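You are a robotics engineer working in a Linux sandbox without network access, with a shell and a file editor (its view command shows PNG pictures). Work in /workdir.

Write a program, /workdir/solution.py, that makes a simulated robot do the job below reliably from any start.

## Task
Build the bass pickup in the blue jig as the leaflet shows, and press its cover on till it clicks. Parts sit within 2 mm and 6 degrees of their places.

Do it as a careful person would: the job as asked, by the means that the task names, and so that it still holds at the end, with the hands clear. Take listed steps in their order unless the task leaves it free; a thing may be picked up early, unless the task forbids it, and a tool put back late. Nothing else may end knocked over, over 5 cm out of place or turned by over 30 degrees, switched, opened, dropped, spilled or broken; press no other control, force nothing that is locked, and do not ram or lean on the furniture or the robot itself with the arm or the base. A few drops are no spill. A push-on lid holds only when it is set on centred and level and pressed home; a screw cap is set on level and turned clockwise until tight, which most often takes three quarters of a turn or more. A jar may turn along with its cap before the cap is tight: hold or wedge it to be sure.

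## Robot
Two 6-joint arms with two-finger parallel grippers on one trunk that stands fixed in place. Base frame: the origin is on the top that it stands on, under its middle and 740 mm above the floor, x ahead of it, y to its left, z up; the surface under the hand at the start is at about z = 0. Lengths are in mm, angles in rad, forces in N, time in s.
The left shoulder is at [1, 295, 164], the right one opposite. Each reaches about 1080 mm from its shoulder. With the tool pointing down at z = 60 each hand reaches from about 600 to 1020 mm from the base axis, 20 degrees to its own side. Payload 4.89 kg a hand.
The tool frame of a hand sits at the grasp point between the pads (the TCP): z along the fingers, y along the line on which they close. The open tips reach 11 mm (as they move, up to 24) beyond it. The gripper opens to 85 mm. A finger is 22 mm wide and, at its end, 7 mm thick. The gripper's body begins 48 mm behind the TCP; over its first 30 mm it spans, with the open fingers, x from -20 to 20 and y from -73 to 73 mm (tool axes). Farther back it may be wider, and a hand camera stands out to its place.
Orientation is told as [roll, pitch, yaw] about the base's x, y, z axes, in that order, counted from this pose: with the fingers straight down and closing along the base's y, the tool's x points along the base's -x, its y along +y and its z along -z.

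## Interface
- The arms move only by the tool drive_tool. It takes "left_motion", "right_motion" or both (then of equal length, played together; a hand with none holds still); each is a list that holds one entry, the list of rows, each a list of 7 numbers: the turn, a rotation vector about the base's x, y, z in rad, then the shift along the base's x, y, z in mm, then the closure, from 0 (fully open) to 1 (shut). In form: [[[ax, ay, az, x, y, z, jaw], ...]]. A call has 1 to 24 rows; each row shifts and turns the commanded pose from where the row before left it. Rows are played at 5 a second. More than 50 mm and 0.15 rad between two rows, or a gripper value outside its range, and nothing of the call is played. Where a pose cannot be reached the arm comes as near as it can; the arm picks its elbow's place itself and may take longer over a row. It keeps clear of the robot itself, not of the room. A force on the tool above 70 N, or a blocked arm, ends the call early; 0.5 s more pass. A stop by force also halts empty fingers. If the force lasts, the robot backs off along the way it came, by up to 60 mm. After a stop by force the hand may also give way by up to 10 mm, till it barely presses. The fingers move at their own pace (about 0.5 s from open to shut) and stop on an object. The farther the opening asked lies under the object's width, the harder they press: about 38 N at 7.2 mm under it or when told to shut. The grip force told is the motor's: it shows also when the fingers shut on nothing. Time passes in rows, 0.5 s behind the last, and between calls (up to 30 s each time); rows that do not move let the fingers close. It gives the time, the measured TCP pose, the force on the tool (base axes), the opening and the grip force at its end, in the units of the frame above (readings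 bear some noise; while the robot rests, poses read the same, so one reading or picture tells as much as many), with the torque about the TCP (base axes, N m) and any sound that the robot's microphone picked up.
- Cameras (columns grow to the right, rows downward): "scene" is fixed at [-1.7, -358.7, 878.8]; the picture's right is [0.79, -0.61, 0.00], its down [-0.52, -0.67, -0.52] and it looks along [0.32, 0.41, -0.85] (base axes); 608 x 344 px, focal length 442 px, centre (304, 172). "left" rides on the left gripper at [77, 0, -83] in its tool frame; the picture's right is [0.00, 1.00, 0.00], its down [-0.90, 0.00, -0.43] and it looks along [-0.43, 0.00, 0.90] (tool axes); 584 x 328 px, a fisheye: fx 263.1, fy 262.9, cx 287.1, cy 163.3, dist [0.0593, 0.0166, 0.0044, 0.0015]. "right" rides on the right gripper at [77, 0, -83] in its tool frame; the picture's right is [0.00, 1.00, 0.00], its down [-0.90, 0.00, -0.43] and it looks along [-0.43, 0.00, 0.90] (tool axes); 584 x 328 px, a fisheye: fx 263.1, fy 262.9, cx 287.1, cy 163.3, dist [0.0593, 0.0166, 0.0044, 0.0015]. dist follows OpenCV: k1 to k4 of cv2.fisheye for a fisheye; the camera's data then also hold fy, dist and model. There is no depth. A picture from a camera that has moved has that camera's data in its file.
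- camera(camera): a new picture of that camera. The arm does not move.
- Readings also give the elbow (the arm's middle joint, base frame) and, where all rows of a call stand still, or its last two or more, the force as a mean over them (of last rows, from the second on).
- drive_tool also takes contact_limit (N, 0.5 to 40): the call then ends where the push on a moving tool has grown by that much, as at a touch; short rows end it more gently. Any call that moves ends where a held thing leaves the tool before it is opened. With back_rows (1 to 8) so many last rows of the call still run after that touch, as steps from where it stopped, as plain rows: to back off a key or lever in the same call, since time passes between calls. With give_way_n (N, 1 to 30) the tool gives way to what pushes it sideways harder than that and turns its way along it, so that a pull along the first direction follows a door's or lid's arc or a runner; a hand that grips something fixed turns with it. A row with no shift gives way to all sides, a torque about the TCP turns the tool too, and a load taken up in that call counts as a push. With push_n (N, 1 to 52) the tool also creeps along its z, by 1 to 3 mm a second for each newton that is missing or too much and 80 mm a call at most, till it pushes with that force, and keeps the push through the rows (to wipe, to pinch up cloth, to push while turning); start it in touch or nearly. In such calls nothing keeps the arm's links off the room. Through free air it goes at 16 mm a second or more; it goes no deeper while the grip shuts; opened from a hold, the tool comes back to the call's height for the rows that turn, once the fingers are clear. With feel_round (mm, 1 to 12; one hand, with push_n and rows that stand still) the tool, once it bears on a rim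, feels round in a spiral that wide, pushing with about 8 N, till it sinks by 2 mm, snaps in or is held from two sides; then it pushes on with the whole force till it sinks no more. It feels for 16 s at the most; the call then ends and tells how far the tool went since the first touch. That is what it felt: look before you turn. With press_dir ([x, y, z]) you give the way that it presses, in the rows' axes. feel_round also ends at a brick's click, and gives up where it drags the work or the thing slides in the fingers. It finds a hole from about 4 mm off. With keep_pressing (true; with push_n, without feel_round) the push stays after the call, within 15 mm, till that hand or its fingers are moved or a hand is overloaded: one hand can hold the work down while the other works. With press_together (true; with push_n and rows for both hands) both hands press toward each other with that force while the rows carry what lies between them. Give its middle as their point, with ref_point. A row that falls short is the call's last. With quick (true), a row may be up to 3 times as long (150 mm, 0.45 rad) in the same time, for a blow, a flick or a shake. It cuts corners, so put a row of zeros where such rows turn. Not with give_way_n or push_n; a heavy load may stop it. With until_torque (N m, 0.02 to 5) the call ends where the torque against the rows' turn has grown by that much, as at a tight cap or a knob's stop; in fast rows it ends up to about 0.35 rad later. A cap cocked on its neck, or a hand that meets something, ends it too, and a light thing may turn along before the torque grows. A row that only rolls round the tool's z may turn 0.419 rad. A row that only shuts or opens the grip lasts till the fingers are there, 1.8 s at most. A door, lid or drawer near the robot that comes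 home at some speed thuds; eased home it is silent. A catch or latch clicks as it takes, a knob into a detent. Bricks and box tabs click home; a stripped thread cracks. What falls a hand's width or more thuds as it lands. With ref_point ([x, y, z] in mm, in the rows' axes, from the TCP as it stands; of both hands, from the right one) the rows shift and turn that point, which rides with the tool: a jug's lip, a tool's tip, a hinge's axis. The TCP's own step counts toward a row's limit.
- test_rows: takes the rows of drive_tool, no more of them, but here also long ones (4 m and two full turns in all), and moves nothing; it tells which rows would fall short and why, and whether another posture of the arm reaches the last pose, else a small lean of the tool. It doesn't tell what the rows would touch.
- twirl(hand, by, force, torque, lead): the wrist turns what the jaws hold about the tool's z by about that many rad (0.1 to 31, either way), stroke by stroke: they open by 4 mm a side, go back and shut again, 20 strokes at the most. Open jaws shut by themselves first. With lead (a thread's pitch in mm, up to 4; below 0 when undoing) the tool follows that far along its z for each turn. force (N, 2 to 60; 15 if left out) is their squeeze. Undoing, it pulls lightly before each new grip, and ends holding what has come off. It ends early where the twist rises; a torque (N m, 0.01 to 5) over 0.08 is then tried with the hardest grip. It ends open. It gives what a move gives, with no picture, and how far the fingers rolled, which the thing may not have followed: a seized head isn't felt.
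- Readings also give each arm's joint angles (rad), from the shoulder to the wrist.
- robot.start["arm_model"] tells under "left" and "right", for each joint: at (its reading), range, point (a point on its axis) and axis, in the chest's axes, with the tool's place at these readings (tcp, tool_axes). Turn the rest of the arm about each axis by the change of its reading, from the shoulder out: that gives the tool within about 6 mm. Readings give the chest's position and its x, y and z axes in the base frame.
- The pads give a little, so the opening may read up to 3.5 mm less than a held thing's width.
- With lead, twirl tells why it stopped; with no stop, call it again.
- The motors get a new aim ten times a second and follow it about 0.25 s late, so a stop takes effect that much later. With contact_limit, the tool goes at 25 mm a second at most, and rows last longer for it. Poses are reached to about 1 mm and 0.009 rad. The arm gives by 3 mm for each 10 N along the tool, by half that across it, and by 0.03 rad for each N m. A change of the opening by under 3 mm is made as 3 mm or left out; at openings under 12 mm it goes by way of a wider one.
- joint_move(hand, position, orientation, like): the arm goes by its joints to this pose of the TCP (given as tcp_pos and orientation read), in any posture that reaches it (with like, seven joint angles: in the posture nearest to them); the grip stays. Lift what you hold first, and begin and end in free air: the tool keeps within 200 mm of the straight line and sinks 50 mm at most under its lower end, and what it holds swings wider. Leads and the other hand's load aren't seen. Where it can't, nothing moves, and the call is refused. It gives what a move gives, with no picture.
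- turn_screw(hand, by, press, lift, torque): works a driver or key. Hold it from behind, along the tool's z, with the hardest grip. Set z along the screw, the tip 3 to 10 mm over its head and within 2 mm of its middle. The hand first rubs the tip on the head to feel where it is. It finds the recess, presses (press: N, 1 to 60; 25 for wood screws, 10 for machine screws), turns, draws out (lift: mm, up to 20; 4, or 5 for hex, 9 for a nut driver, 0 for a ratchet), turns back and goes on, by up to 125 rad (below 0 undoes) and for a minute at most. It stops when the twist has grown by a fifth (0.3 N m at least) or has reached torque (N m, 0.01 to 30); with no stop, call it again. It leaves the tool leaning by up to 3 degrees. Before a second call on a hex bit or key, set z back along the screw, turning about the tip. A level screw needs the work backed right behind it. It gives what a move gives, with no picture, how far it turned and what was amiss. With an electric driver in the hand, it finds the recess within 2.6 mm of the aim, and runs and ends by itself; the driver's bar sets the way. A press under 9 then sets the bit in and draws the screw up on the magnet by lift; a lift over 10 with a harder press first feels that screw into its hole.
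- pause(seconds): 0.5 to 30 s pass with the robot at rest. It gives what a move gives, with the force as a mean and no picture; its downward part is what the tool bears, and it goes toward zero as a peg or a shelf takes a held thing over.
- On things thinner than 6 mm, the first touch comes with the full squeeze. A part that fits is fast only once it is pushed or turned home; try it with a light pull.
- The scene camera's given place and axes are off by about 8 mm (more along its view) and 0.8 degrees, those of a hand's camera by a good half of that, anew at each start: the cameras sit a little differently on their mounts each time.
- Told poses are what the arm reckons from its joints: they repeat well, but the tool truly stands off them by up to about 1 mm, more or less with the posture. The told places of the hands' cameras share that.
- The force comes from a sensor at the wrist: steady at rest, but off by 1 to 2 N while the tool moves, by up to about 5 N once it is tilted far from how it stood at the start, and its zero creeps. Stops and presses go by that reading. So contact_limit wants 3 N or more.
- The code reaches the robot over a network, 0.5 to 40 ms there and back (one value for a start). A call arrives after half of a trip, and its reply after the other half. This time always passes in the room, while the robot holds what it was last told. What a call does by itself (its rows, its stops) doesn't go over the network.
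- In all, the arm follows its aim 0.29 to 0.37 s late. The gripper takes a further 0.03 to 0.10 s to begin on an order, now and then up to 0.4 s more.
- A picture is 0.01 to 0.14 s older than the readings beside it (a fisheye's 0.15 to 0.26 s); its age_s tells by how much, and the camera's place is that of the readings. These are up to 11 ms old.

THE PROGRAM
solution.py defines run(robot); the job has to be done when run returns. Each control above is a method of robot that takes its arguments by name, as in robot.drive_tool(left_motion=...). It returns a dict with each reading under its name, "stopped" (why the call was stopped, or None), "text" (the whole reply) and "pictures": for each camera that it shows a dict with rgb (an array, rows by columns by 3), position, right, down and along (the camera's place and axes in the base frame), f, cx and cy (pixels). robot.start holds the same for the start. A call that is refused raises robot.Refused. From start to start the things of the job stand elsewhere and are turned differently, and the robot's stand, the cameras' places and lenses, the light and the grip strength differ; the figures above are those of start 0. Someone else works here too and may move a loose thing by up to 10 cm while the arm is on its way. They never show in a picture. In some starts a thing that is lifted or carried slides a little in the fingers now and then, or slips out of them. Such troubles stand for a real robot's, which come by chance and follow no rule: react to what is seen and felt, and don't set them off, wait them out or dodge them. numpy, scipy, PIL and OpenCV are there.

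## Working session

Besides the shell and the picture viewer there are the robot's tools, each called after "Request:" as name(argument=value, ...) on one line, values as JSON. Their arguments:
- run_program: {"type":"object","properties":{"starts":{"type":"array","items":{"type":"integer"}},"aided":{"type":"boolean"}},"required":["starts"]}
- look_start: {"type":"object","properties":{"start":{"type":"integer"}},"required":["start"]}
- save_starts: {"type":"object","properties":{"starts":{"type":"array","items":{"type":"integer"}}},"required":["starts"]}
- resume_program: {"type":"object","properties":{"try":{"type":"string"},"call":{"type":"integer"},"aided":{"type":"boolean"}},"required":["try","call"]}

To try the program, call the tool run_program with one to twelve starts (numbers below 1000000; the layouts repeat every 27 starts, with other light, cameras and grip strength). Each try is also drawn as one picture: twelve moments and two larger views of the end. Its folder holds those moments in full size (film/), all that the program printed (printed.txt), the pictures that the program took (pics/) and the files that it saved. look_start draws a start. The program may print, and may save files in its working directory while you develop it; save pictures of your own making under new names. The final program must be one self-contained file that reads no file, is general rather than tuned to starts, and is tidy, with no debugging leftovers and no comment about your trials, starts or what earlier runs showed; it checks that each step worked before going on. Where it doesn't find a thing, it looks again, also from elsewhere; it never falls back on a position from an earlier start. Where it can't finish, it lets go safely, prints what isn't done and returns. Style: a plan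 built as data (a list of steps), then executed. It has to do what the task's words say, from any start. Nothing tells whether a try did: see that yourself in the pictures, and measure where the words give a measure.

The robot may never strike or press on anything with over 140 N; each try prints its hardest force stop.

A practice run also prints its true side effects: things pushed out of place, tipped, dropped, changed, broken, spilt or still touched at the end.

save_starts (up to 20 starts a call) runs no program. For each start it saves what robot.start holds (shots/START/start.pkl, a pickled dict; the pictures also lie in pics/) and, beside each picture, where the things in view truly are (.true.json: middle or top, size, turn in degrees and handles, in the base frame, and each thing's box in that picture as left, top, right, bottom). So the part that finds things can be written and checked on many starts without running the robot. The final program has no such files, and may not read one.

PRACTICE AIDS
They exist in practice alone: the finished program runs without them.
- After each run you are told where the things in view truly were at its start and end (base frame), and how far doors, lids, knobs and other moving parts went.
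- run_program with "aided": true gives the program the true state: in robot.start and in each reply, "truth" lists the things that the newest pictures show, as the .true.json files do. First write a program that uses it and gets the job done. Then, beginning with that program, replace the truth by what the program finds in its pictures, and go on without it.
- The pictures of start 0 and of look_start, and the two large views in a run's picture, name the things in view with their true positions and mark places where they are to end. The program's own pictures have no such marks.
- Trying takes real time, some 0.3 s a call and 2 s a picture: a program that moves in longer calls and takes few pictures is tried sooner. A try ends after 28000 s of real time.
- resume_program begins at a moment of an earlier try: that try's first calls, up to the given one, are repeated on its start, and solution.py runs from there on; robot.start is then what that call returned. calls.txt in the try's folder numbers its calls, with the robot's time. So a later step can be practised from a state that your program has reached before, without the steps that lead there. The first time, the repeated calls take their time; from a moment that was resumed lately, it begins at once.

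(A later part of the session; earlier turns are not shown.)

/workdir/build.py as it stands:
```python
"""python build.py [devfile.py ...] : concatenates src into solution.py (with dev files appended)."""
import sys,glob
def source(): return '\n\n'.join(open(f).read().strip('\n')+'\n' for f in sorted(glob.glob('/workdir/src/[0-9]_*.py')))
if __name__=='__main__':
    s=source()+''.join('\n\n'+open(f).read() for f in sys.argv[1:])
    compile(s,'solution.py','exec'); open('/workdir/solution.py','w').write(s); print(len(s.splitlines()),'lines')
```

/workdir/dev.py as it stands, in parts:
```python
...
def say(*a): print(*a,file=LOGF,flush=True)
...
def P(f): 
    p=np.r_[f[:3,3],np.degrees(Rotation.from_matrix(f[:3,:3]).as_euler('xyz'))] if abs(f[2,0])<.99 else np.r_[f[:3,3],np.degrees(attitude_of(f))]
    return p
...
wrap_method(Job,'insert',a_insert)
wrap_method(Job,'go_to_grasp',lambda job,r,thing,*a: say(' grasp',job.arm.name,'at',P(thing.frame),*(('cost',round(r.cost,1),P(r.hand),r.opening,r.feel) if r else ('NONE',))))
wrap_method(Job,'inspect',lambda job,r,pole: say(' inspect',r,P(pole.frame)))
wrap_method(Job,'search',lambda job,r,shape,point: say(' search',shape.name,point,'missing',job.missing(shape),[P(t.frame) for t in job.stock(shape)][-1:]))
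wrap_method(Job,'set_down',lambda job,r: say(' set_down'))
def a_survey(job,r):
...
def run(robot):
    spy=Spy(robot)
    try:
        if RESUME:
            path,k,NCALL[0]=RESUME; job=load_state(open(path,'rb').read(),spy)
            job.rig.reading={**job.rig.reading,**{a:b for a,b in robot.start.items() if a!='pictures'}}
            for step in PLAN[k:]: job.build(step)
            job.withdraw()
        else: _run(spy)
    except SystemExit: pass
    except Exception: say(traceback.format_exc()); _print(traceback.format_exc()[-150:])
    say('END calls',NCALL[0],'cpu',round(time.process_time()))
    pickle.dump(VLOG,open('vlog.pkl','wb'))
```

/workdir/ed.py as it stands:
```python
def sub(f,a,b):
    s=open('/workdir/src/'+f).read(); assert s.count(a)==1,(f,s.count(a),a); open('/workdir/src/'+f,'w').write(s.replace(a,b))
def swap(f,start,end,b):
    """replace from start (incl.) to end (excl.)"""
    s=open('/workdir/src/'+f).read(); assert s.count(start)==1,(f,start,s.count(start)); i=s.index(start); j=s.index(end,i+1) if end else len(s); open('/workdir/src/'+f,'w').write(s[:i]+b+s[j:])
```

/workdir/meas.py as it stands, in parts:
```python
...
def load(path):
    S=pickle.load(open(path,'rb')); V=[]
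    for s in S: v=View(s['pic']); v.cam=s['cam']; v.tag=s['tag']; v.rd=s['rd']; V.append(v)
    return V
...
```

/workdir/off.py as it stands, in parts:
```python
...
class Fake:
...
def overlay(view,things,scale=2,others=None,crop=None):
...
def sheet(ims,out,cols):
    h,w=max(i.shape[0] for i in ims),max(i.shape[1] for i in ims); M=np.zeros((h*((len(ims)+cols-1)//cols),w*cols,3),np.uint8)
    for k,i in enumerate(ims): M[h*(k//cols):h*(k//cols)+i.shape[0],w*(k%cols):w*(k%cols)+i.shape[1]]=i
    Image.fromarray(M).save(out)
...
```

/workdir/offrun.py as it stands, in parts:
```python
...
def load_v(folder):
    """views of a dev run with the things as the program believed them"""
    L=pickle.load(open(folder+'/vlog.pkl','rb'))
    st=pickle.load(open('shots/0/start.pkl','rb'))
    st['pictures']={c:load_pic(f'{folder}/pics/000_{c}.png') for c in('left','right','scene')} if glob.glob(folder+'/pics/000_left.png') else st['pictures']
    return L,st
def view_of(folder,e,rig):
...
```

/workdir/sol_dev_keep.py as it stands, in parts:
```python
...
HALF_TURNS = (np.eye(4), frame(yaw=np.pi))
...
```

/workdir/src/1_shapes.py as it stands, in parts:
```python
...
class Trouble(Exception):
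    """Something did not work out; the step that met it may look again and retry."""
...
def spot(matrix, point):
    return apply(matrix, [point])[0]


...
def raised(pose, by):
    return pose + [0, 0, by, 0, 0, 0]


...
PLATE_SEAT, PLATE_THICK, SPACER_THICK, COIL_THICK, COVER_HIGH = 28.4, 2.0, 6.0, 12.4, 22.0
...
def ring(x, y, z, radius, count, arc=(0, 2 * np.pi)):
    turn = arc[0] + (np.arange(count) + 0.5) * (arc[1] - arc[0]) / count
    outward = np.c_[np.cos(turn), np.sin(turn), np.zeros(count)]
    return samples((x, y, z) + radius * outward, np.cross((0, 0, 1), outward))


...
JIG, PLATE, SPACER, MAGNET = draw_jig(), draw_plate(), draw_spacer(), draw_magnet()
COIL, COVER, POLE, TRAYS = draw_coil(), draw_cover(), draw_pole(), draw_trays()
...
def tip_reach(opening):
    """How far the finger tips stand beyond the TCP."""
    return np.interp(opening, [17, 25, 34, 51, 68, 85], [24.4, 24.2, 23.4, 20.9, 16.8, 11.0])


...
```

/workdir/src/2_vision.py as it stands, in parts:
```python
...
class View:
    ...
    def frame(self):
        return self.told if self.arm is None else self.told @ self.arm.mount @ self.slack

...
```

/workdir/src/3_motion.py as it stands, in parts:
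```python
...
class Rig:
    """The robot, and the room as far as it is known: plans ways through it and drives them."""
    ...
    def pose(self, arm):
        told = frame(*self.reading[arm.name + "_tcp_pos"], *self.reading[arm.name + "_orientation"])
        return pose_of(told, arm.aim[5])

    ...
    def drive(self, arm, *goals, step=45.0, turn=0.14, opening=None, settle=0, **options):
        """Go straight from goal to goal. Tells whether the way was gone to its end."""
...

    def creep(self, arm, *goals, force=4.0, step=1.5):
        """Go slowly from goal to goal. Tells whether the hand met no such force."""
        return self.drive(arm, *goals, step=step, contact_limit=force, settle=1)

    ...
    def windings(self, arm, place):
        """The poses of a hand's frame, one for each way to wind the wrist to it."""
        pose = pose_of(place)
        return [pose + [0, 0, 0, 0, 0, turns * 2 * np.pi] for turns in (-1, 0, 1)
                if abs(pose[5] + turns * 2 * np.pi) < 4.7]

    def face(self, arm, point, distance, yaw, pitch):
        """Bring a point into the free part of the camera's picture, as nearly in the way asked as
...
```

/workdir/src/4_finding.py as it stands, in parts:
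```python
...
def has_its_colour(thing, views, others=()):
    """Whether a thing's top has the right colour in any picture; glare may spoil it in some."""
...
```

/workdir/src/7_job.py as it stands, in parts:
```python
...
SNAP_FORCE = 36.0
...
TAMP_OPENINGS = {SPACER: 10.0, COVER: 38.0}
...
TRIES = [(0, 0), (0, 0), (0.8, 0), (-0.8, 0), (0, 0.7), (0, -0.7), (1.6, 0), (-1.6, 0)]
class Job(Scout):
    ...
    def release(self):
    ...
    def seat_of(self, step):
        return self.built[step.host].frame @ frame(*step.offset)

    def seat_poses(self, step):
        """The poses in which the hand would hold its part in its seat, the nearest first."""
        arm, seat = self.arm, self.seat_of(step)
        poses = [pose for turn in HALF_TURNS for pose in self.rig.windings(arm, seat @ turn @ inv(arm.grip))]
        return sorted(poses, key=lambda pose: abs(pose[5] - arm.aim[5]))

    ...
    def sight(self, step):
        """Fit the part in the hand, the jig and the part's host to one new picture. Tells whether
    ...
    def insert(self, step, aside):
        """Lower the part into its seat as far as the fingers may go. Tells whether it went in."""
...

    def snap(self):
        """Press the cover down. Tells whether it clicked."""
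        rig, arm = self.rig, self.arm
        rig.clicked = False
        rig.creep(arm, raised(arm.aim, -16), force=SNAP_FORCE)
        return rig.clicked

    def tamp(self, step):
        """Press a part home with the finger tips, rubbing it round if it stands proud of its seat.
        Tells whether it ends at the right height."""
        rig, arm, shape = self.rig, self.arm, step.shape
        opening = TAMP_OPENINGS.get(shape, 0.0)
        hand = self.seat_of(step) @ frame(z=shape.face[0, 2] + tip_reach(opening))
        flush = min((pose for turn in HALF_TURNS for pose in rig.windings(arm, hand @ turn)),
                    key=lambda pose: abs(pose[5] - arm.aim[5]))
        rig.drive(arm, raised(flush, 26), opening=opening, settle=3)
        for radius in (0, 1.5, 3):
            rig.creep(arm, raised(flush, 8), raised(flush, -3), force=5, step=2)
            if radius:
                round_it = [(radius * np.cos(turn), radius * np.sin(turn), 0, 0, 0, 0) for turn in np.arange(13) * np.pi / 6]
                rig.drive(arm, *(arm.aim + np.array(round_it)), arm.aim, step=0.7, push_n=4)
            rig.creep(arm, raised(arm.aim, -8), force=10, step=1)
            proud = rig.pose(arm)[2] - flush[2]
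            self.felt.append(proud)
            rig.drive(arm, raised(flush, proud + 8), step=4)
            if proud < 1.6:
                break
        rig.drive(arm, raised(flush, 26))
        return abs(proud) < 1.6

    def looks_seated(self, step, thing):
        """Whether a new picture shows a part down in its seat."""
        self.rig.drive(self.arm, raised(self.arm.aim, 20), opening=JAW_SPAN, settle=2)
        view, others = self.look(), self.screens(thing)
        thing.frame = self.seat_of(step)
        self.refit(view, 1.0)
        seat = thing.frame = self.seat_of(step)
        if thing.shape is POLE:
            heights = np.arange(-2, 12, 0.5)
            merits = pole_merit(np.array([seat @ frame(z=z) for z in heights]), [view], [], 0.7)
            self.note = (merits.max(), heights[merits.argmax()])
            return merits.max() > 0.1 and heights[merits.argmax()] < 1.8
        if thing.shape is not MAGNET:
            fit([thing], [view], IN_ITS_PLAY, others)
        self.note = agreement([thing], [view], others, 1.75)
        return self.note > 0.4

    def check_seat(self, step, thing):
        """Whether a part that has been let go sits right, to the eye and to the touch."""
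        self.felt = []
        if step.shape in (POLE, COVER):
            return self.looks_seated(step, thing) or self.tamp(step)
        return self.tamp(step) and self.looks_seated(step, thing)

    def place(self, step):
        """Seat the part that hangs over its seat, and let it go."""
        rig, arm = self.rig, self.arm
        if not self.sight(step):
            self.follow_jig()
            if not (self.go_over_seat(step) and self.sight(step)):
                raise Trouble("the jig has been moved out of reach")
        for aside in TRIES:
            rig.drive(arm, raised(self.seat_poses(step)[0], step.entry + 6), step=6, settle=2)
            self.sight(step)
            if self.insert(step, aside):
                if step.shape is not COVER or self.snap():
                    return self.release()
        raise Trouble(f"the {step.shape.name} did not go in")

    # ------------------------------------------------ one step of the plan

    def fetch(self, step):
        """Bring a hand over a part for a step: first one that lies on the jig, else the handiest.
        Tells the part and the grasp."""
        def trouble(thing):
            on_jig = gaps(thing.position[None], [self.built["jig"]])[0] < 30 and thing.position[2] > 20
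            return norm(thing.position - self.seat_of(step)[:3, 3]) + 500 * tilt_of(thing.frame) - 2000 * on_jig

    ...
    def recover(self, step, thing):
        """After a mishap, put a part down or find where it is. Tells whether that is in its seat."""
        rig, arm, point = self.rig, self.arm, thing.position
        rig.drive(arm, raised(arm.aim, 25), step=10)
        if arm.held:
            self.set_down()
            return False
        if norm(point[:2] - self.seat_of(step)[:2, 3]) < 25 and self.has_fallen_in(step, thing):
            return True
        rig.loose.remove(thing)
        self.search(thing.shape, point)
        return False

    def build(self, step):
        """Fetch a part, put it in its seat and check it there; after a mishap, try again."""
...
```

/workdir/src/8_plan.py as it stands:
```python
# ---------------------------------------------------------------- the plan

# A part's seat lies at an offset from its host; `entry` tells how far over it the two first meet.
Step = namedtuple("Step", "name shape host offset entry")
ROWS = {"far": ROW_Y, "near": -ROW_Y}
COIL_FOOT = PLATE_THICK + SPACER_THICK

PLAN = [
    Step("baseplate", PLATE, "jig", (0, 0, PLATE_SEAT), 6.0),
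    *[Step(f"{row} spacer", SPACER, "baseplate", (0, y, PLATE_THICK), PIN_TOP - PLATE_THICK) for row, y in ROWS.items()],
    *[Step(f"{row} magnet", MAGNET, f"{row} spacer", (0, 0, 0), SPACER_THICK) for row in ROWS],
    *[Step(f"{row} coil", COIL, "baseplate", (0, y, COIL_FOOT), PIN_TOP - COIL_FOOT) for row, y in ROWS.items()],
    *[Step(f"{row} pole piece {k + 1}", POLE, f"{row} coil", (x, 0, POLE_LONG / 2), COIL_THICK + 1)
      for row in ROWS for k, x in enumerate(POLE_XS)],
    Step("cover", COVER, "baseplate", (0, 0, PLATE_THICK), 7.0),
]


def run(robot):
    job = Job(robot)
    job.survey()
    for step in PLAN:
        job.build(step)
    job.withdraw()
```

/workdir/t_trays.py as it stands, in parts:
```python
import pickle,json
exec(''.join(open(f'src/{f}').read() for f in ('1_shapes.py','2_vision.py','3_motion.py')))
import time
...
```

```bash
cd /workdir && python - <<'E'
from ed import *
swap('7_job.py','    def snap(self)','    def looks_seated','''    def snap(self):
        """Press the cover down till it clicks."""
        self.rig.creep(self.arm, raised(self.arm.aim, -16), force=SNAP_FORCE)

    def tamp(self, step):
        """Press a part home with the finger tips, rubbing it round if it stands a little proud of its
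        seat. Tells whether it ends at the right height."""
        rig, arm, shape = self.rig, self.arm, step.shape
        opening = TAMP_OPENINGS.get(shape, 0.0)
        hand = self.seat_of(step) @ frame(z=shape.face[0, 2] + tip_reach(opening))
        flush = min((pose for turn in HALF_TURNS for pose in rig.windings(arm, hand @ turn)),
                    key=lambda pose: abs(pose[5] - arm.aim[5]))
        rig.drive(arm, raised(flush, max(arm.aim[2] - flush[2], 24)), opening=opening, settle=2)
        rig.creep(arm, raised(flush, 10), force=5, step=5)
        self.felt = []
        for radius in (0, 1.5, 3):
            if radius:
                circle = np.c_[ring(0, 0, 0, radius, 12)[:, :3], np.zeros((12, 3))]
                rig.drive(arm, *(arm.aim + circle), arm.aim, step=0.7, push_n=4)
            rig.creep(arm, np.r_[arm.aim[:2], flush[2] - 4, arm.aim[3:]], force=10, step=1.5)
            if shape is COVER and rig.pose(arm)[2] < flush[2] + 4:
                self.snap()
            proud = rig.pose(arm)[2] - flush[2]
            self.felt.append(proud)
            if not 1.6 < proud < 12:
                break
        rig.drive(arm, raised(arm.aim, 8), raised(arm.aim, 26), step=9)
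        return abs(proud) < 1.6

''')
sub('7_job.py','''        return self.note > 0.4
''','''        return self.note > 0.4 and (thing.shape is not MAGNET or has_its_colour(thing, [view], others))
''')
swap('7_job.py','    def check_seat(self','    def place(self','''    def check_seat(self, step, thing):
        """Whether a part that has been let go sits right, to the eye and to the touch."""
        if step.shape is POLE or (step.shape is COVER and self.rig.clicked):
            return self.looks_seated(step, thing) or self.tamp(step)
        return self.tamp(step) and self.looks_seated(step, thing)

''')
swap('7_job.py','        for aside in TRIES:','    # ------------------------------------------------ one step','''        for aside in TRIES:
            rig.creep(arm, raised(self.seat_poses(step)[0], step.entry + 6), force=6, step=5, settle=2)
            self.sight(step)
            if self.insert(step, aside):
                rig.clicked = False
                if step.shape is COVER:
                    self.snap()
                return self.release()
        raise Trouble(f"the {step.shape.name} did not go in")

''')
sub('7_job.py','''        if norm(point[:2] - self.seat_of(step)[:2, 3]) < 25 and self.has_fallen_in(step, thing):
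            return True
''','''        if norm(point[:2] - self.seat_of(step)[:2, 3]) < 20 and self.tamp(step):
            if self.looks_seated(step, thing) or step.shape is POLE:
                return True
''')
sub('3_motion.py','force=4.0, step=1.5):','force=4.0, step=1.5, settle=1):')
sub('3_motion.py','contact_limit=force, settle=1)','contact_limit=force, settle=settle)')
sub('8_plan.py','(0, 0, PLATE_THICK), 7.0)','(0, 0, PLATE_THICK), 5.5)')
E
python - <<'E'
s=open('/workdir/dev.py').read()
s=s.replace("lambda job,r,pole: say(' inspect'","lambda job,r,pole,*a: say(' inspect'")
s=s.replace("r.opening,r.feel)","r.width,r.opening,r.direct)")
s=s.replace("lambda job,r: say(' set_down')","lambda job,r: say(' set_down',P(frame(*job.arm.aim)))")
s=s.replace("""            for step in PLAN[k:]: job.build(step)""","""            job.__dict__.setdefault('failed',[]); job.rig.clicked=False
            for step in PLAN[k:]: job.build(step)""")
open('/workdir/dev.py','w').write(s)
E
grep -n "^==" runs/014_start7/log.txt runs/014_start12/log.txt runs/014_start19/log.txt | grep " 1[4-6] "
cat > cfg.py <<'E'
STOP_AT=99
RESUME=('/workdir/runs/014_start7/state14.pkl',14,538)
E
python build.py dev.py cfg.py
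```

```text
runs/014_start7/log.txt:536:== 14 near pole piece 3 after call 538 t=698.9 cpu=76
runs/014_start12/log.txt:462:== 14 near pole piece 3 after call 471 t=667.3 cpu=70
runs/014_start12/log.txt:506:== 15 near pole piece 4 after call 514 t=728.3 cpu=75
runs/014_start19/log.txt:475:== 14 near pole piece 3 after call 494 t=712.9 cpu=72
runs/014_start19/log.txt:503:== 15 near pole piece 4 after call 521 t=751.0 cpu=76
runs/014_start19/log.txt:530:== 16 near pole piece 5 after call 547 t=787.8 cpu=80
1918 lines
```

Request:
resume_program(try="014_start7", call=538)

```text
start 7: the program ran to its end; ended at 1192 s after 385 calls; force stops 0; side effects: none; picture: runs/015_start7/film.png
truly, at the start (base frame, mm): blue pickup jig middle [385.0, -155.0, 17.0], turned -146.0 degrees; brass baseplate middle [460.0, 40.0, 25.0], turned -90.0 degrees; white spacer frame middle [347.0, 40.0, 18.0], turned -90.0 degrees; grey magnet bar middle [265.0, 40.0, 18.0], turned -90.0 degrees; copper-wound coil middle [353.0, -370.0, 15.0], turned -90.0 degrees; white spacer frame middle [391.0, 40.0, 18.0], turned -90.0 degrees; grey magnet bar middle [307.0, 40.0, 18.0], turned -90.0 degrees; copper-wound coil middle [405.0, -370.0, 15.0], turned -90.0 degrees; steel pole piece middle [268.0, -276.0, 10.0], turned -128.0 degrees; steel pole piece middle [322.0, -357.0, 18.0], turned -84.0 degrees; steel pole piece middle [280.0, -500.0, 10.0], turned 166.0 degrees; steel pole piece middle [317.0, -468.0, 10.0], turned -168.0 degrees; steel pole piece middle [234.0, -435.0, 18.0], turned 15.0 degrees; steel pole piece middle [426.0, -468.0, 5.0], turned 1.0 degrees; steel pole piece middle [314.0, -277.0, 10.0], turned 118.0 degrees; steel pole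 piece middle [222.0, -410.0, 9.0], turned 168.0 degrees
truly, at the end (base frame, mm): blue pickup jig middle [385.0, -155.0, 17.0], turned -146.0 degrees; brass baseplate middle [386.0, -155.0, 38.0], turned -146.0 degrees; white spacer frame middle [379.0, -145.0, 34.0], turned -147.0 degrees; grey magnet bar middle [379.0, -144.0, 34.0], turned -146.0 degrees; copper-wound coil middle [379.0, -145.0, 43.0], turned -146.0 degrees; white spacer frame middle [393.0, -166.0, 34.0], turned -146.0 degrees; grey magnet bar middle [393.0, -166.0, 34.0], turned -146.0 degrees; copper-wound coil middle [394.0, -166.0, 43.0], turned -146.0 degrees; steel pole piece middle [409.0, -155.0, 46.0], turned 176.0 degrees; steel pole piece middle [394.0, -165.0, 46.0], turned -70.0 degrees; steel pole piece middle [410.0, -124.0, 46.0], turned 178.0 degrees; steel pole piece middle [364.0, -185.0, 46.0], turned 135.0 degrees; steel pole piece middle [378.0, -175.0, 46.0], turned 25.0 degrees; steel pole piece middle [426.0, -468.0, 5.0], turned 1.0 degrees; steel pole piece middle [423.0, -146.0, 46.0], turned 63.0 degrees; steel pole piece middle [380.0, -145.0, 46.0], turned -155.0 degrees
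near pole piece 3: the pole piece did not go in
near pole piece 4: the pole piece has rolled away
near pole piece 4: the fingers missed the pole piece
near pole piece 4: the pole piece is no longer where it was
near pole piece 4: the pole piece is no longer where it was
near pole piece 4: the fingers missed the pole piece
near pole piece 4: the fingers missed the pole piece
near pole piece 4: the fingers missed the pole piece
near pole piece 4: the fingers missed the pole piece
near pole piece 4: the pole piece is no longer where it was
tion.py", line 1759, in build
    raise Trouble(f"the {step.name} could not be fitted")
<run_path>.Trouble: the near pole piece 4 could not be fitted
```

```bash
cd /workdir; grep -v "^   #" runs/015_start7/log.txt | grep -v "^  [ F]\|^Trace" | cut -c1-170 | head -75
```

```text
== 14 near pole piece 3 after call 538 t=699.0 cpu=1
 grasp right at [ 221.88 -409.71    8.62   -0.     62.34    2.01] cost 12.7 [ 236.42 -409.2    26.12    0.     63.03    2.01] 9.5 20.5 False
 confirm #541 pole piece True [ 220.38 -408.53    9.09    0.     57.75   -5.73] 0.68
 set_down [ 308.9  -255.44   59.93    0.08    5.31   -0.01]
 grasp right at [ 314.55 -255.29    9.5     0.      0.     -0.02] cost 0.9 [ 314.55 -255.29   38.4     0.      0.      0.  ] 9.5 20.5 True
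 confirm #557 pole piece True [ 312.53 -254.79    9.5     0.      0.      0.  ] 0.32
 sight #566 grip [  0.17   0.2  -28.56  -0.02  -0.02   0.  ] ag 0.4 jig [ 385.43 -155.23    0.07    0.01    0.02 -146.37] 0.85 off seat [ -0.19   0.    40.33  -0.     0.1
 sight #568 grip [ -0.15   0.29 -28.58   0.01   0.14  -0.  ] ag 0.17 jig [ 385.52 -155.05    0.1    -0.      0.04 -146.09] 0.81 off seat [  0.71   0.33  19.78   0.01   0.
 insert False (0, 0) err [-0.03 -0.34 13.23] [-0.22 -0.17 -0.06] lowest 0.0
 sight #576 grip [ -0.62   0.29 -28.61   0.01   0.15   0.  ] ag 0.19 jig [ 385.64 -154.84   -0.03   -0.01    0.03 -146.39] 0.82 off seat [   0.53    0.01   19.29   -0.17 
 insert False (0, 0) err [ 0.32  0.28 13.32] [-0.24 -0.11 -0.27] lowest 0.0
 sight #584 grip [ -0.42   0.26 -28.6   -0.     0.08  -0.  ] ag 0.17 jig [ 385.43 -154.92    0.1    -0.01    0.02 -146.37] 0.81 off seat [  0.1    0.07  19.26  -0.18  -0.
 insert False (0.8, 0) err [ 0.87  0.21 13.2 ] [ 0.27 -0.01  0.22] lowest 0.0
 sight #592 grip [ -0.45   0.28 -28.59   0.     0.26   0.  ] ag 0.08 jig [ 385.78 -154.98    0.26   -0.02    0.02 -146.41] 0.83 off seat [   0.22   -0.43   19.53    0.28 
 insert False (-0.8, 0) err [-1.4  -0.13 13.24] [-0.19 -0.   -0.25] lowest 0.0
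 sight #600 grip [ -0.58   0.28 -28.6   -0.01   0.35  -0.  ] ag 0.13 jig [ 385.62 -154.99    0.1    -0.01    0.01 -146.36] 0.81 off seat [ -0.27   0.71  19.48  -0.18   0.
 insert False (0, 0.7) err [-0.73  0.35 13.39] [-0.19  0.07  0.2 ] lowest 0.0
 sight #608 grip [ -0.81   0.25 -28.62  -0.     0.06   0.  ] ag 0.12 jig [ 385.9  -154.87    0.14   -0.01    0.01 -146.33] 0.84 off seat [   0.23   -0.15   19.35   -0.18 
 insert False (0, -0.7) err [ 0.21 -0.33 13.34] [ 0.27 -0.04  0.15] lowest 0.0
 sight #616 grip [ -0.49   0.27 -28.6    0.     0.08   0.  ] ag 0.04 jig [ 385.63 -155.04    0.2    -0.01    0.02 -146.38] 0.82 off seat [  -0.64    0.46   19.5     0.27 
 insert False (1.6, 0) err [ 1.4   0.09 13.19] [ 0.1   0.1  -0.33] lowest 0.0
 sight #624 grip [ -0.31   0.26 -28.58  -0.01   0.33  -0.  ] ag 0.09 jig [ 385.62 -155.      0.1    -0.02    0.03 -146.39] 0.88 off seat [  0.25   0.73  19.35   0.13   0.
 insert False (-1.6, 0) err [-1.86  0.02 13.31] [-0.31  0.19  0.18] lowest 0.0
!! near pole piece 3: the pole piece did not go in
 set_down [ 314.74 -105.59   67.78    0.     -0.38   45.06]
 grasp right at [ 314.31 -105.51    9.5     0.      0.     44.98] cost 0.9 [ 314.31 -105.51   38.4     0.      0.     45.  ] 9.5 20.5 True
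 confirm #641 pole piece True [ 315.99 -103.49    9.5     0.      0.      0.  ] 0.8
 sight #650 grip [ -0.09   0.13 -28.8   -0.01  -0.23   0.  ] ag 0.46 jig [ 385.53 -154.98    0.09   -0.01    0.01 -146.43] 0.82 off seat [   0.5    -0.28   41.15    0.21 
 sight #652 grip [  0.21   0.23 -28.8    0.01  -0.75  -0.  ] ag 0.34 jig [ 385.67 -154.96    0.28   -0.01    0.02 -146.44] 0.87 off seat [  -0.1     0.2    20.17    0.01 
 insert True (0, 0) err [ 0.59 -0.04  0.31] [-0.24 -0.05 -0.03] lowest 0.0
 seat #663 True [-0.  0.  0.  0.  0. -0.] [ 0.4 -1.5]
== 15 near pole piece 4 after call 663 t=880.7 cpu=16
 grasp right at [ 190.56 -394.71    4.75   90.    105.  ] cost 43.0 [ 199.65 -392.27   26.59   -0.     42.97   15.  ] 19.0 30.0 False
 confirm #668 pole piece True [ 189.88 -395.21    4.75   90.     99.27] 0.59
 set_down [ 231.19 -195.33   57.16    0.     -0.08   -0.15]
 inspect False [ 239.16 -195.1     4.75   90.     89.98]
!! near pole piece 4: the pole piece has rolled away
 inspect False [ 240.48 -195.1     4.75   90.     90.  ]
 inspect False [ 237.66 -195.1     4.75   90.     87.99]
 inspect True [ 297.83 -306.43   18.38    0.     14.32  176.28]
 search pole piece [ 239.16 -195.1     4.75] missing 0 [array([ 297.83, -306.43,   18.38,    0.  ,   14.32,  176.28])]
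 grasp right at [ 297.83 -306.43   18.38    0.     14.32  176.28] cost 11.8 [ 300.46 -306.6    44.65    0.      5.73   -3.72] 9.5 20.5 False
 confirm #732 pole piece True [ 297.66 -306.43   18.38    0.     14.32  176.28] 0.23
!! near pole piece 4: the fingers missed the pole piece
 inspect False [ 260.83 -337.58   18.31   -0.     12.72   54.45]
 search pole piece [ 297.66 -306.43   18.38] missing 0 [array([ 299.16, -336.25,   17.5 ,    0.  ,    0.  ,    0.  ])]
 grasp right at [ 299.16 -336.25   17.5     0.      0.      0.  ] cost 2.9 [ 299.16 -330.51   45.82    0.     11.46   90.  ] 9.5 20.5 True
 confirm #757 pole piece False [ 299.16 -336.25   17.5     0.      0.      0.  ] 0.11
!! near pole piece 4: the pole piece is no longer where it was
 inspect True [ 299.16 -368.93   17.5     0.      0.      0.  ]
 search pole piece [ 299.16 -336.25   17.5 ] missing 0 [array([ 299.16, -368.93,   17.5 ,    0.  ,    0.  ,    0.  ])]
 grasp right at [ 299.16 -368.93   17.5     0.      0.      0.  ] cost 2.9 [ 301.35 -363.62   45.82    0.     11.46   67.5 ] 9.5 20.5 True
 confirm #777 pole piece False [ 299.16 -368.93   17.5     0.      0.      0.  ] 0.12
!! near pole piece 4: the pole piece is no longer where it was
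 inspect False [ 259.81 -401.25   18.44    0.     15.93   29.53]
 search pole piece [ 299.16 -368.93   17.5 ] missing 0 [array([ 299.16, -400.25,   17.5 ,    0.  ,    0.  ,    0.  ])]
 grasp right at [ 299.16 -400.25   17.5     0.      0.      0.  ] cost 2.9 [ 304.9  -400.25   45.82    0.     11.46    0.  ] 9.5 20.5 True
 confirm #799 pole piece True [ 297.13 -402.28   17.5     0.      0.      0.  ] 0.23
!! near pole piece 4: the fingers missed the pole piece
 search pole piece [ 297.13 -402.28   17.5 ] missing 0 [array([ 299.31, -432.45,   17.5 ,    0.  ,    0.  ,    0.  ])]
 grasp right at [ 299.31 -432.45   17.5     0.      0.      0.  ] cost 2.9 [ 301.5  -437.76   45.82   -0.     11.46  -67.5 ] 9.5 20.5 True
 confirm #818 pole piece True [ 298.28 -432.13   17.5     0.      0.      0.  ] 0.23
!! near pole piece 4: the fingers missed the pole piece
 inspect False [ 260.13 -433.8    18.31    0.     12.72   -9.45]
 inspect True [ 259.31 -402.78   18.39    0.     14.67  177.99]
 search pole piece [ 298.28 -432.13   17.5 ] missing 0 [array([ 259.31, -402.78,   18.39,    0.  ,   14.67,  177.99])]
 grasp right at [ 259.31 -402.78   18.39    0.     14.67  177.99] cost 12.8 [ 267.1  -403.05   43.61    0.     17.19   -2.01] 9.5 20.5 False
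 confirm #853 pole piece True [ 259.31 -402.78   18.39    0.     14.67  177.99] 0.82
!! near pole piece 4: the fingers missed the pole piece
 inspect True [ 297.13 -433.28   17.5     0.      0.      0.  ]
 search pole piece [ 259.31 -402.78   18.39] missing 0 [array([ 297.13, -433.28,   17.5 ,    0.  ,    0.  ,    0.  ])]
 grasp right at [ 297.13 -433.28   17.5     0.      0.      0.  ] cost 2.9 [ 301.19 -429.22   45.82    0.     11.46   45.  ] 9.5 20.5 True
 confirm #879 pole piece True [ 297.13 -433.6    17.5     0.      0.      0.  ] 0.09
!! near pole piece 4: the fingers missed the pole piece
 inspect True [ 298.96 -404.25   17.5     0.      0.      0.  ]
```

```bash
cd /workdir && cat > t17.py <<'E'
from offrun import *
# crops round the nearest pole / held pole, plain and with overlay
d=sys.argv[1]; calls=[int(c) for c in sys.argv[2].split(',')]; h=int(sys.argv[3]) if len(sys.argv)>3 else 30; sc=int(sys.argv[4]) if len(sys.argv)>4 else 4
L,st=load_v(d); rig=Rig(Fake(pickle.load(open('shots/0/start.pkl','rb'))))
ims=[]
for e in L:
    if e['call'] in calls:
        v,T=view_of(d,e,rig); held=[t for t in T if t.held]
        p=(held or [min((t for t in T if t.shape is POLE),key=lambda t:norm(t.position-spot(v.hand,(0,0,-70))))])[0]
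        ims.append(np.vstack([overlay(v,[],sc,crop=(p.position,h)),overlay(v,[p],sc,others=T,crop=(p.position,h))]))
sheet(ims,'v/a.png',min(6,len(ims)))
E
python t17.py runs/015_start7 557,566,568,641,650,652 36 3; ls runs/015_start7/pics | wc -l; ls runs/015_start7/pics | head -70 | tr '\n' ' '; grep -n camera runs/015_start7/calls.txt | sed -n '88,135p' | awk '{print $1}' | tr '\n' ' '
```

```text
160
586_right.json 586_right.png 589_right.json 589_right.png 606_right.json 606_right.png 615_right.json 615_right.png 617_right.json 617_right.png 625_right.json 625_right.png 634_right.json 634_right.png 642_right.json 642_right.png 650_right.json 650_right.png 658_right.json 658_right.png 667_right.json 667_right.png 675_right.json 675_right.png 693_right.json 693_right.png 702_right.json 702_right.png 704_right.json 704_right.png 715_right.json 715_right.png 720_right.json 720_right.png 737_right.json 737_right.png 740_right.json 740_right.png 744_right.json 744_right.png 747_right.json 747_right.png 751_right.json 751_right.png 754_right.json 754_right.png 757_right.json 757_right.png 760_right.json 760_right.png 765_right.json 765_right.png 768_right.json 768_right.png 771_right.json 771_right.png 774_right.json 774_right.png 777_right.json 777_right.png 780_right.json 780_right.png 783_right.json 783_right.png 786_right.json 786_right.png 795_right.json 795_right.png 798_right.json 798_right.png 488:488 497:497 500:500 516:516 525:525 527:527 529:529 538:538 541:541 557:557 566:566 568:568 576:576 584:584 592:592 600:600 608:608 616:616 624:624 641:641 650:650 652:652 663:663 668:668 684:684 687:687 691:691 694:694 698:698 701:701 704:704 707:707 711:711 714:714 717:717 720:720 723:723 726:726 729:729 732:732 741:741 744:744 748:748 751:751 754:754 757:757 761:761 764:764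 
```

View /workdir/v/a.png

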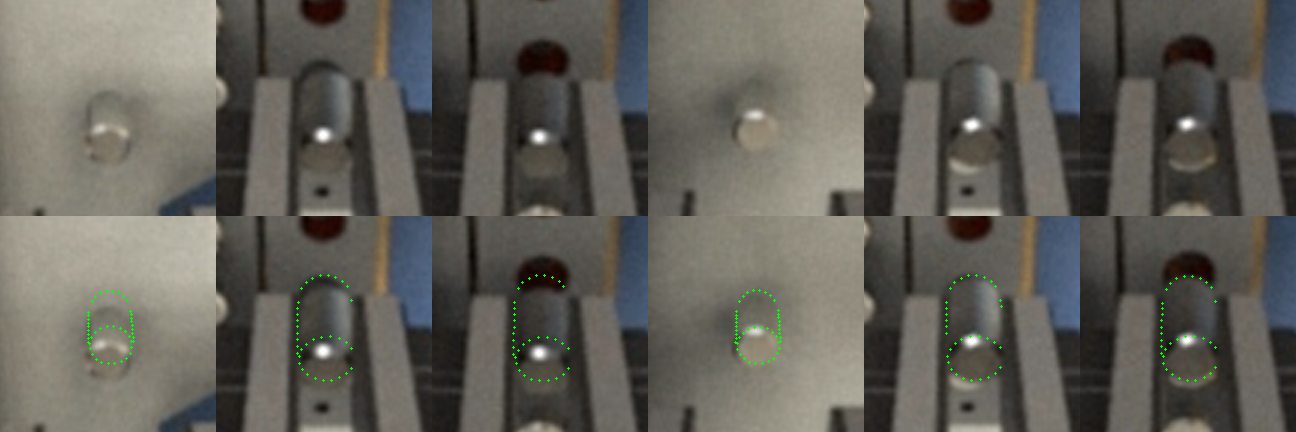

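```bash
cd /workdir && ls && wc -l src/* && cat cfg.py build.py dev.py ed.py summ.py
```

```text
base.py
build.py
cal.pkl
cam0.py
cfg.py
dev.py
dev_collect.py
dump.py
ed.py
exp1.py
jigfit.pkl
jigfit2.pkl
jigfit3.pkl
m1.py
m2.py
m3.py
meas.py
mont.py
off.py
offrun.py
parts.pkl
pics
poles.pkl
poles_keep.pkl
runs
shots
sol_dev_keep.py
solution.py
src
src_old1
src_old2
start0
summ.py
t1.py
t10.py
t11.py
t12.py
t13.py
t14.py
t15.py
t16.py
t17.py
t2.py
t3.py
t4.py
t5.py
t6.py
t7.py
t8.py
t9.py
t_trays.py
v
  317 src/1_shapes.py
  348 src/2_vision.py
  260 src/3_motion.py
  217 src/4_finding.py
   81 src/5_grips.py
  197 src/6_scout.py
  338 src/7_job.py
   24 src/8_plan.py
 1782 total
STOP_AT=99
RESUME=('/workdir/runs/014_start7/state14.pkl',14,538)
"""python build.py [devfile.py ...] : concatenates src into solution.py (with dev files appended)."""
import sys,glob
def source(): return '\n\n'.join(open(f).read().strip('\n')+'\n' for f in sorted(glob.glob('/workdir/src/[0-9]_*.py')))
if __name__=='__main__':
    s=source()+''.join('\n\n'+open(f).read() for f in sys.argv[1:])
    compile(s,'solution.py','exec'); open('/workdir/solution.py','w').write(s); print(len(s.splitlines()),'lines')
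# ---- development hooks
import pickle, time, io, os, glob, traceback, base64, zlib
np.set_printoptions(suppress=True,precision=2,linewidth=200)
LOGF=open('log.txt','w'); NCALL=[0]; VLOG=[]; TRUTH=[None]; LASTPIC=[None]
def say(*a): print(*a,file=LOGF,flush=True)
SHAPES={s.name:s for s in (JIG,PLATE,SPACER,MAGNET,COIL,COVER,POLE,TRAYS,FURNITURE,LEAFLET,BENCH_TOP,TRUNK,ARM_FOOT)}
class Spy:
    def __init__(s,r): s.r=r; s.start=r.start; s.Refused=r.Refused
    def __getattr__(s,n):
        def f(**k):
            NCALL[0]+=1; rep=getattr(s.r,n)(**k)
            if n=='camera': LASTPIC[0]=rep['pictures'][k['camera']]
            if rep.get('truth'): TRUTH[0]=rep['truth']
            if n=='drive_tool':
                h='left' if 'left_motion' in k else 'right'; rows=np.array(k[h+'_motion'][0]); o=' '.join(f'{a[:2]}={b}' for a,b in k.items() if 'motion' not in a)
                extra=[l for l in rep['text'].splitlines() if not l.startswith(('time','left_','right_','chest','stopped in','right joints','left joints'))]
                say(f'   #{NCALL[0]} {h[0]} n{len(rows)} d',rows[:,3:6].sum(0),o or '','->',np.array(rep[h+'_tcp_pos']),(np.array(rep[h+'_orientation'])*1000).round().astype(int),'F',np.array(rep[h+'_contact_force']),'w',rep[h+'_width'],('STOP' if "row's line" in rep['stopped'] else rep['stopped']) if rep['stopped'] else '',extra or '')
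            if n=='test_rows' and 'short' in rep['text']: say('   test:',rep['text'][:200])
            return rep
        return f
class Pk(pickle.Pickler):
    def persistent_id(s,o):
        if isinstance(o,Shape) and SHAPES.get(o.name) is o: return 'S'+o.name
        if isinstance(o,Spy): return 'robot'
        if isinstance(o,type) and o.__name__ in('Job','Scout','Rig','Arm','Thing','Shape','View'): return 'C'+o.__name__
def save_state(job,name):
    views=job.views; rd=job.rig.reading; job.rig.reading={k:v for k,v in rd.items() if k!='pictures'}
    job.views=[]
    for v in views:
        w=copy.copy(v); w.rgb=cv2.imencode('.jpg',v.rgb.astype(np.uint8),[1,97])[1]; w.edge_maps={}; job.views.append(w)
    try:
        def flat(o): return o
        with open(name,'wb') as f: DevPk(f).dump(job)
    finally: job.views=views; job.rig.reading=rd
def _make(name,d):
    o=object.__new__(globals()[name]); return o
class DevPk(Pk):
    def reducer_override(s,o):
        if type(o).__name__ in('Job','Scout','Rig','Arm','Thing','Shape','View') and not isinstance(o,type):
            return (object.__new__,(type(o),),o.__dict__)
        return NotImplemented
def load_state(data,robot):
    class U(pickle.Unpickler):
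        def persistent_load(s,p): return robot if p=='robot' else SHAPES[p[1:]] if p[0]=='S' else globals()[p[1:]]
    job=U(io.BytesIO(data)).load()
    for v in job.views: v.rgb=cv2.imdecode(v.rgb,1).astype(np.float32)
    return job
def draw(view,things,name,scale=2):
    im=cv2.resize(view.rgb.clip(0,255).astype(np.uint8),None,fx=scale,fy=scale,interpolation=cv2.INTER_CUBIC)
    for t in things:
        if len(t.shape.edges):
            e,pl=visible_edges(t,view,things)
            if len(e):
                for p in view.project(apply(pl,e[:,:3])): cv2.circle(im,tuple(int(x) for x in np.round((p+.5)*scale-.5)),0,(255,0,255) if t.shape is not POLE else (0,255,0),-1)
    cv2.imwrite(name,im[...,::-1],[1,90])
def wrap_method(cls,name,after):
    old=getattr(cls,name)
    def f(self,*a,**k):
        r=old(self,*a,**k); after(self,r,*a); return r
    setattr(cls,name,f)
def P(f): 
    p=np.r_[f[:3,3],np.degrees(Rotation.from_matrix(f[:3,:3]).as_euler('xyz'))] if abs(f[2,0])<.99 else np.r_[f[:3,3],np.degrees(attitude_of(f))]
    return p
def snap(job,tag):
    v=job.views[-1]; draw(v,job.screens(),f'o{NCALL[0]:03d}_{tag}.jpg')
    VLOG.append(dict(pic={**LASTPIC[0],'rgb':cv2.imencode('.jpg',np.asarray(LASTPIC[0]['rgb'],np.uint8),[1,97])[1]},call=NCALL[0],tag=tag,opening=job.rig.width(job.arm),arm=job.arm.name,mount=job.arm.mount,grip=job.arm.grip,things=[(t.shape.name,t.frame,t is job.arm.held,t in job.built.values()) for t in job.rig.loose if t.shape.name!='cloth']))
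def a_sight(job,r,step,*a):
    v=job.views[-1]; o=job.screens(); snap(job,'sight')
    say(f' sight #{NCALL[0]} grip',P(job.arm.grip),'ag',round(agreement([job.arm.held],[v],o),2),'jig',P(job.built['jig'].frame),round(agreement(list(job.built.values()),[v],o),2),'off seat',P(inv(job.seat_of(step))@job.arm.held.frame))
wrap_method(Job,'sight',a_sight)
def a_confirm(job,r,thing):
    snap(job,'confirm'); say(f' confirm #{NCALL[0]}',thing.shape.name,r,P(thing.frame),round(agreement([thing],job.views[-1:],job.screens(thing)),2))
wrap_method(Job,'confirm',a_confirm)
def a_check(job,r,step,thing):
    snap(job,'seat'); say(f' seat #{NCALL[0]}',r,P(inv(job.seat_of(step))@thing.frame),np.round(job.note,2))
wrap_method(Job,'looks_seated',a_check)
wrap_method(Job,'tamp',lambda job,r,step: say(' tamp',r,np.array(job.felt)))
def a_watch(job,r):
    if getattr(job,'slide',None): say(' slide?',np.round(job.slide[:2],2),P(job.slide[2]),'taken',P(job.arm.taken)); job.slide=None
wrap_method(Job,'watch_grip',a_watch)
def a_insert(job,r,step,aside):
    s=job.seat_poses(step)[0]; e=job.rig.pose(job.arm)-s
    say(' insert',r,aside,'err',job.seat_of(step)[:3,:3].T@e[:3],np.degrees(e[3:]),'lowest',job.lowest(s))
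wrap_method(Job,'insert',a_insert)
wrap_method(Job,'go_to_grasp',lambda job,r,thing,*a: say(' grasp',job.arm.name,'at',P(thing.frame),*(('cost',round(r.cost,1),P(r.hand),r.width,r.opening,r.direct) if r else ('NONE',))))
wrap_method(Job,'inspect',lambda job,r,pole,*a: say(' inspect',r,P(pole.frame)))
wrap_method(Job,'search',lambda job,r,shape,point: say(' search',shape.name,point,'missing',job.missing(shape),[P(t.frame) for t in job.stock(shape)][-1:]))
wrap_method(Job,'set_down',lambda job,r: say(' set_down',P(frame(*job.arm.aim))))
def a_survey(job,r):
    say('mount',P(job.arm.mount))
    for t in job.rig.loose: say('  ',t.shape.name,P(t.frame))
wrap_method(Job,'survey',a_survey)
_print=print
def print(*a,**k):
    if 'file' not in k: _print('!!',*a,file=LOGF,flush=True)
    _print(*a,**k)
_build=Job.build
def build(job,step):
    k=PLAN.index(step)
    if k>=STOP_AT: raise SystemExit
    if SAVE: save_state(job,f'state{k:02d}.pkl')
    say(f'== {k} {step.name} after call {NCALL[0]} t={job.rig.reading["time"]} cpu={time.process_time():.0f}')
    return _build(job,step)
Job.build=build
STOP_AT=99; SAVE=True; RESUME=None
_run=run
def run(robot):
    spy=Spy(robot)
    try:
        if RESUME:
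            path,k,NCALL[0]=RESUME; job=load_state(open(path,'rb').read(),spy)
            job.rig.reading={**job.rig.reading,**{a:b for a,b in robot.start.items() if a!='pictures'}}
            job.__dict__.setdefault('failed',[]); job.rig.clicked=False
            for step in PLAN[k:]: job.build(step)
            job.withdraw()
        else: _run(spy)
    except SystemExit: pass
    except Exception: say(traceback.format_exc()); _print(traceback.format_exc()[-150:])
    say('END calls',NCALL[0],'cpu',round(time.process_time()))
    pickle.dump(VLOG,open('vlog.pkl','wb'))
def sub(f,a,b):
    s=open('/workdir/src/'+f).read(); assert s.count(a)==1,(f,s.count(a),a); open('/workdir/src/'+f,'w').write(s.replace(a,b))
def swap(f,start,end,b):
    """replace from start (incl.) to end (excl.)"""
    s=open('/workdir/src/'+f).read(); assert s.count(start)==1,(f,start,s.count(start)); i=s.index(start); j=s.index(end,i+1) if end else len(s); open('/workdir/src/'+f,'w').write(s[:i]+b+s[j:])
import sys,re,glob
for d in sorted(glob.glob(sys.argv[1]+'*'),key=lambda d:int(d.split('start')[-1])):
    L=open(d+'/log.txt').read().splitlines(); out=[]; step=None; n=0; notes=[]
    for l in L:
        if l.startswith('=='): step=int(l.split()[1])
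        elif l.startswith(' insert False'): notes.append(f'{step}x')
        elif l.startswith(' tamp') and (len(l.split('[')[1].strip(' ]').split())>1 or 'False' in l): notes.append(f'{step}tamp'+l[l.index('['):])
        elif l.startswith(' slide?'): notes.append(f'{step}slide'+l[8:l.index(']')+1])
        elif l.startswith(' seat') and 'False' in l: notes.append(f'{step}look?')
        elif l.startswith(' set_down'): notes.append(f'{step}sd')
        elif l.startswith(' grasp left'): notes.append(f'{step}L')
        elif l.startswith(' search'): notes.append(f'{step}search(m{l.split("missing")[1].split()[0]})')
        elif l.startswith('!!'): notes.append(f'\n      [{l[3:]}]')
        elif 'heard' in l: notes.append(f'{step}:'+re.search(r"heard: ([^']*)",l)[1])
        elif 'stopped' in l and 'left the tool' not in l: notes.append(f'{step}STOPPED')
        elif re.match(r'\S*(Error|Trouble|Refused)',l): notes.append('\n    FAIL '+l[:200])
    print(d.split('/')[-1],'last step',step,L[-1][:40],'|',' '.join(notes))
```

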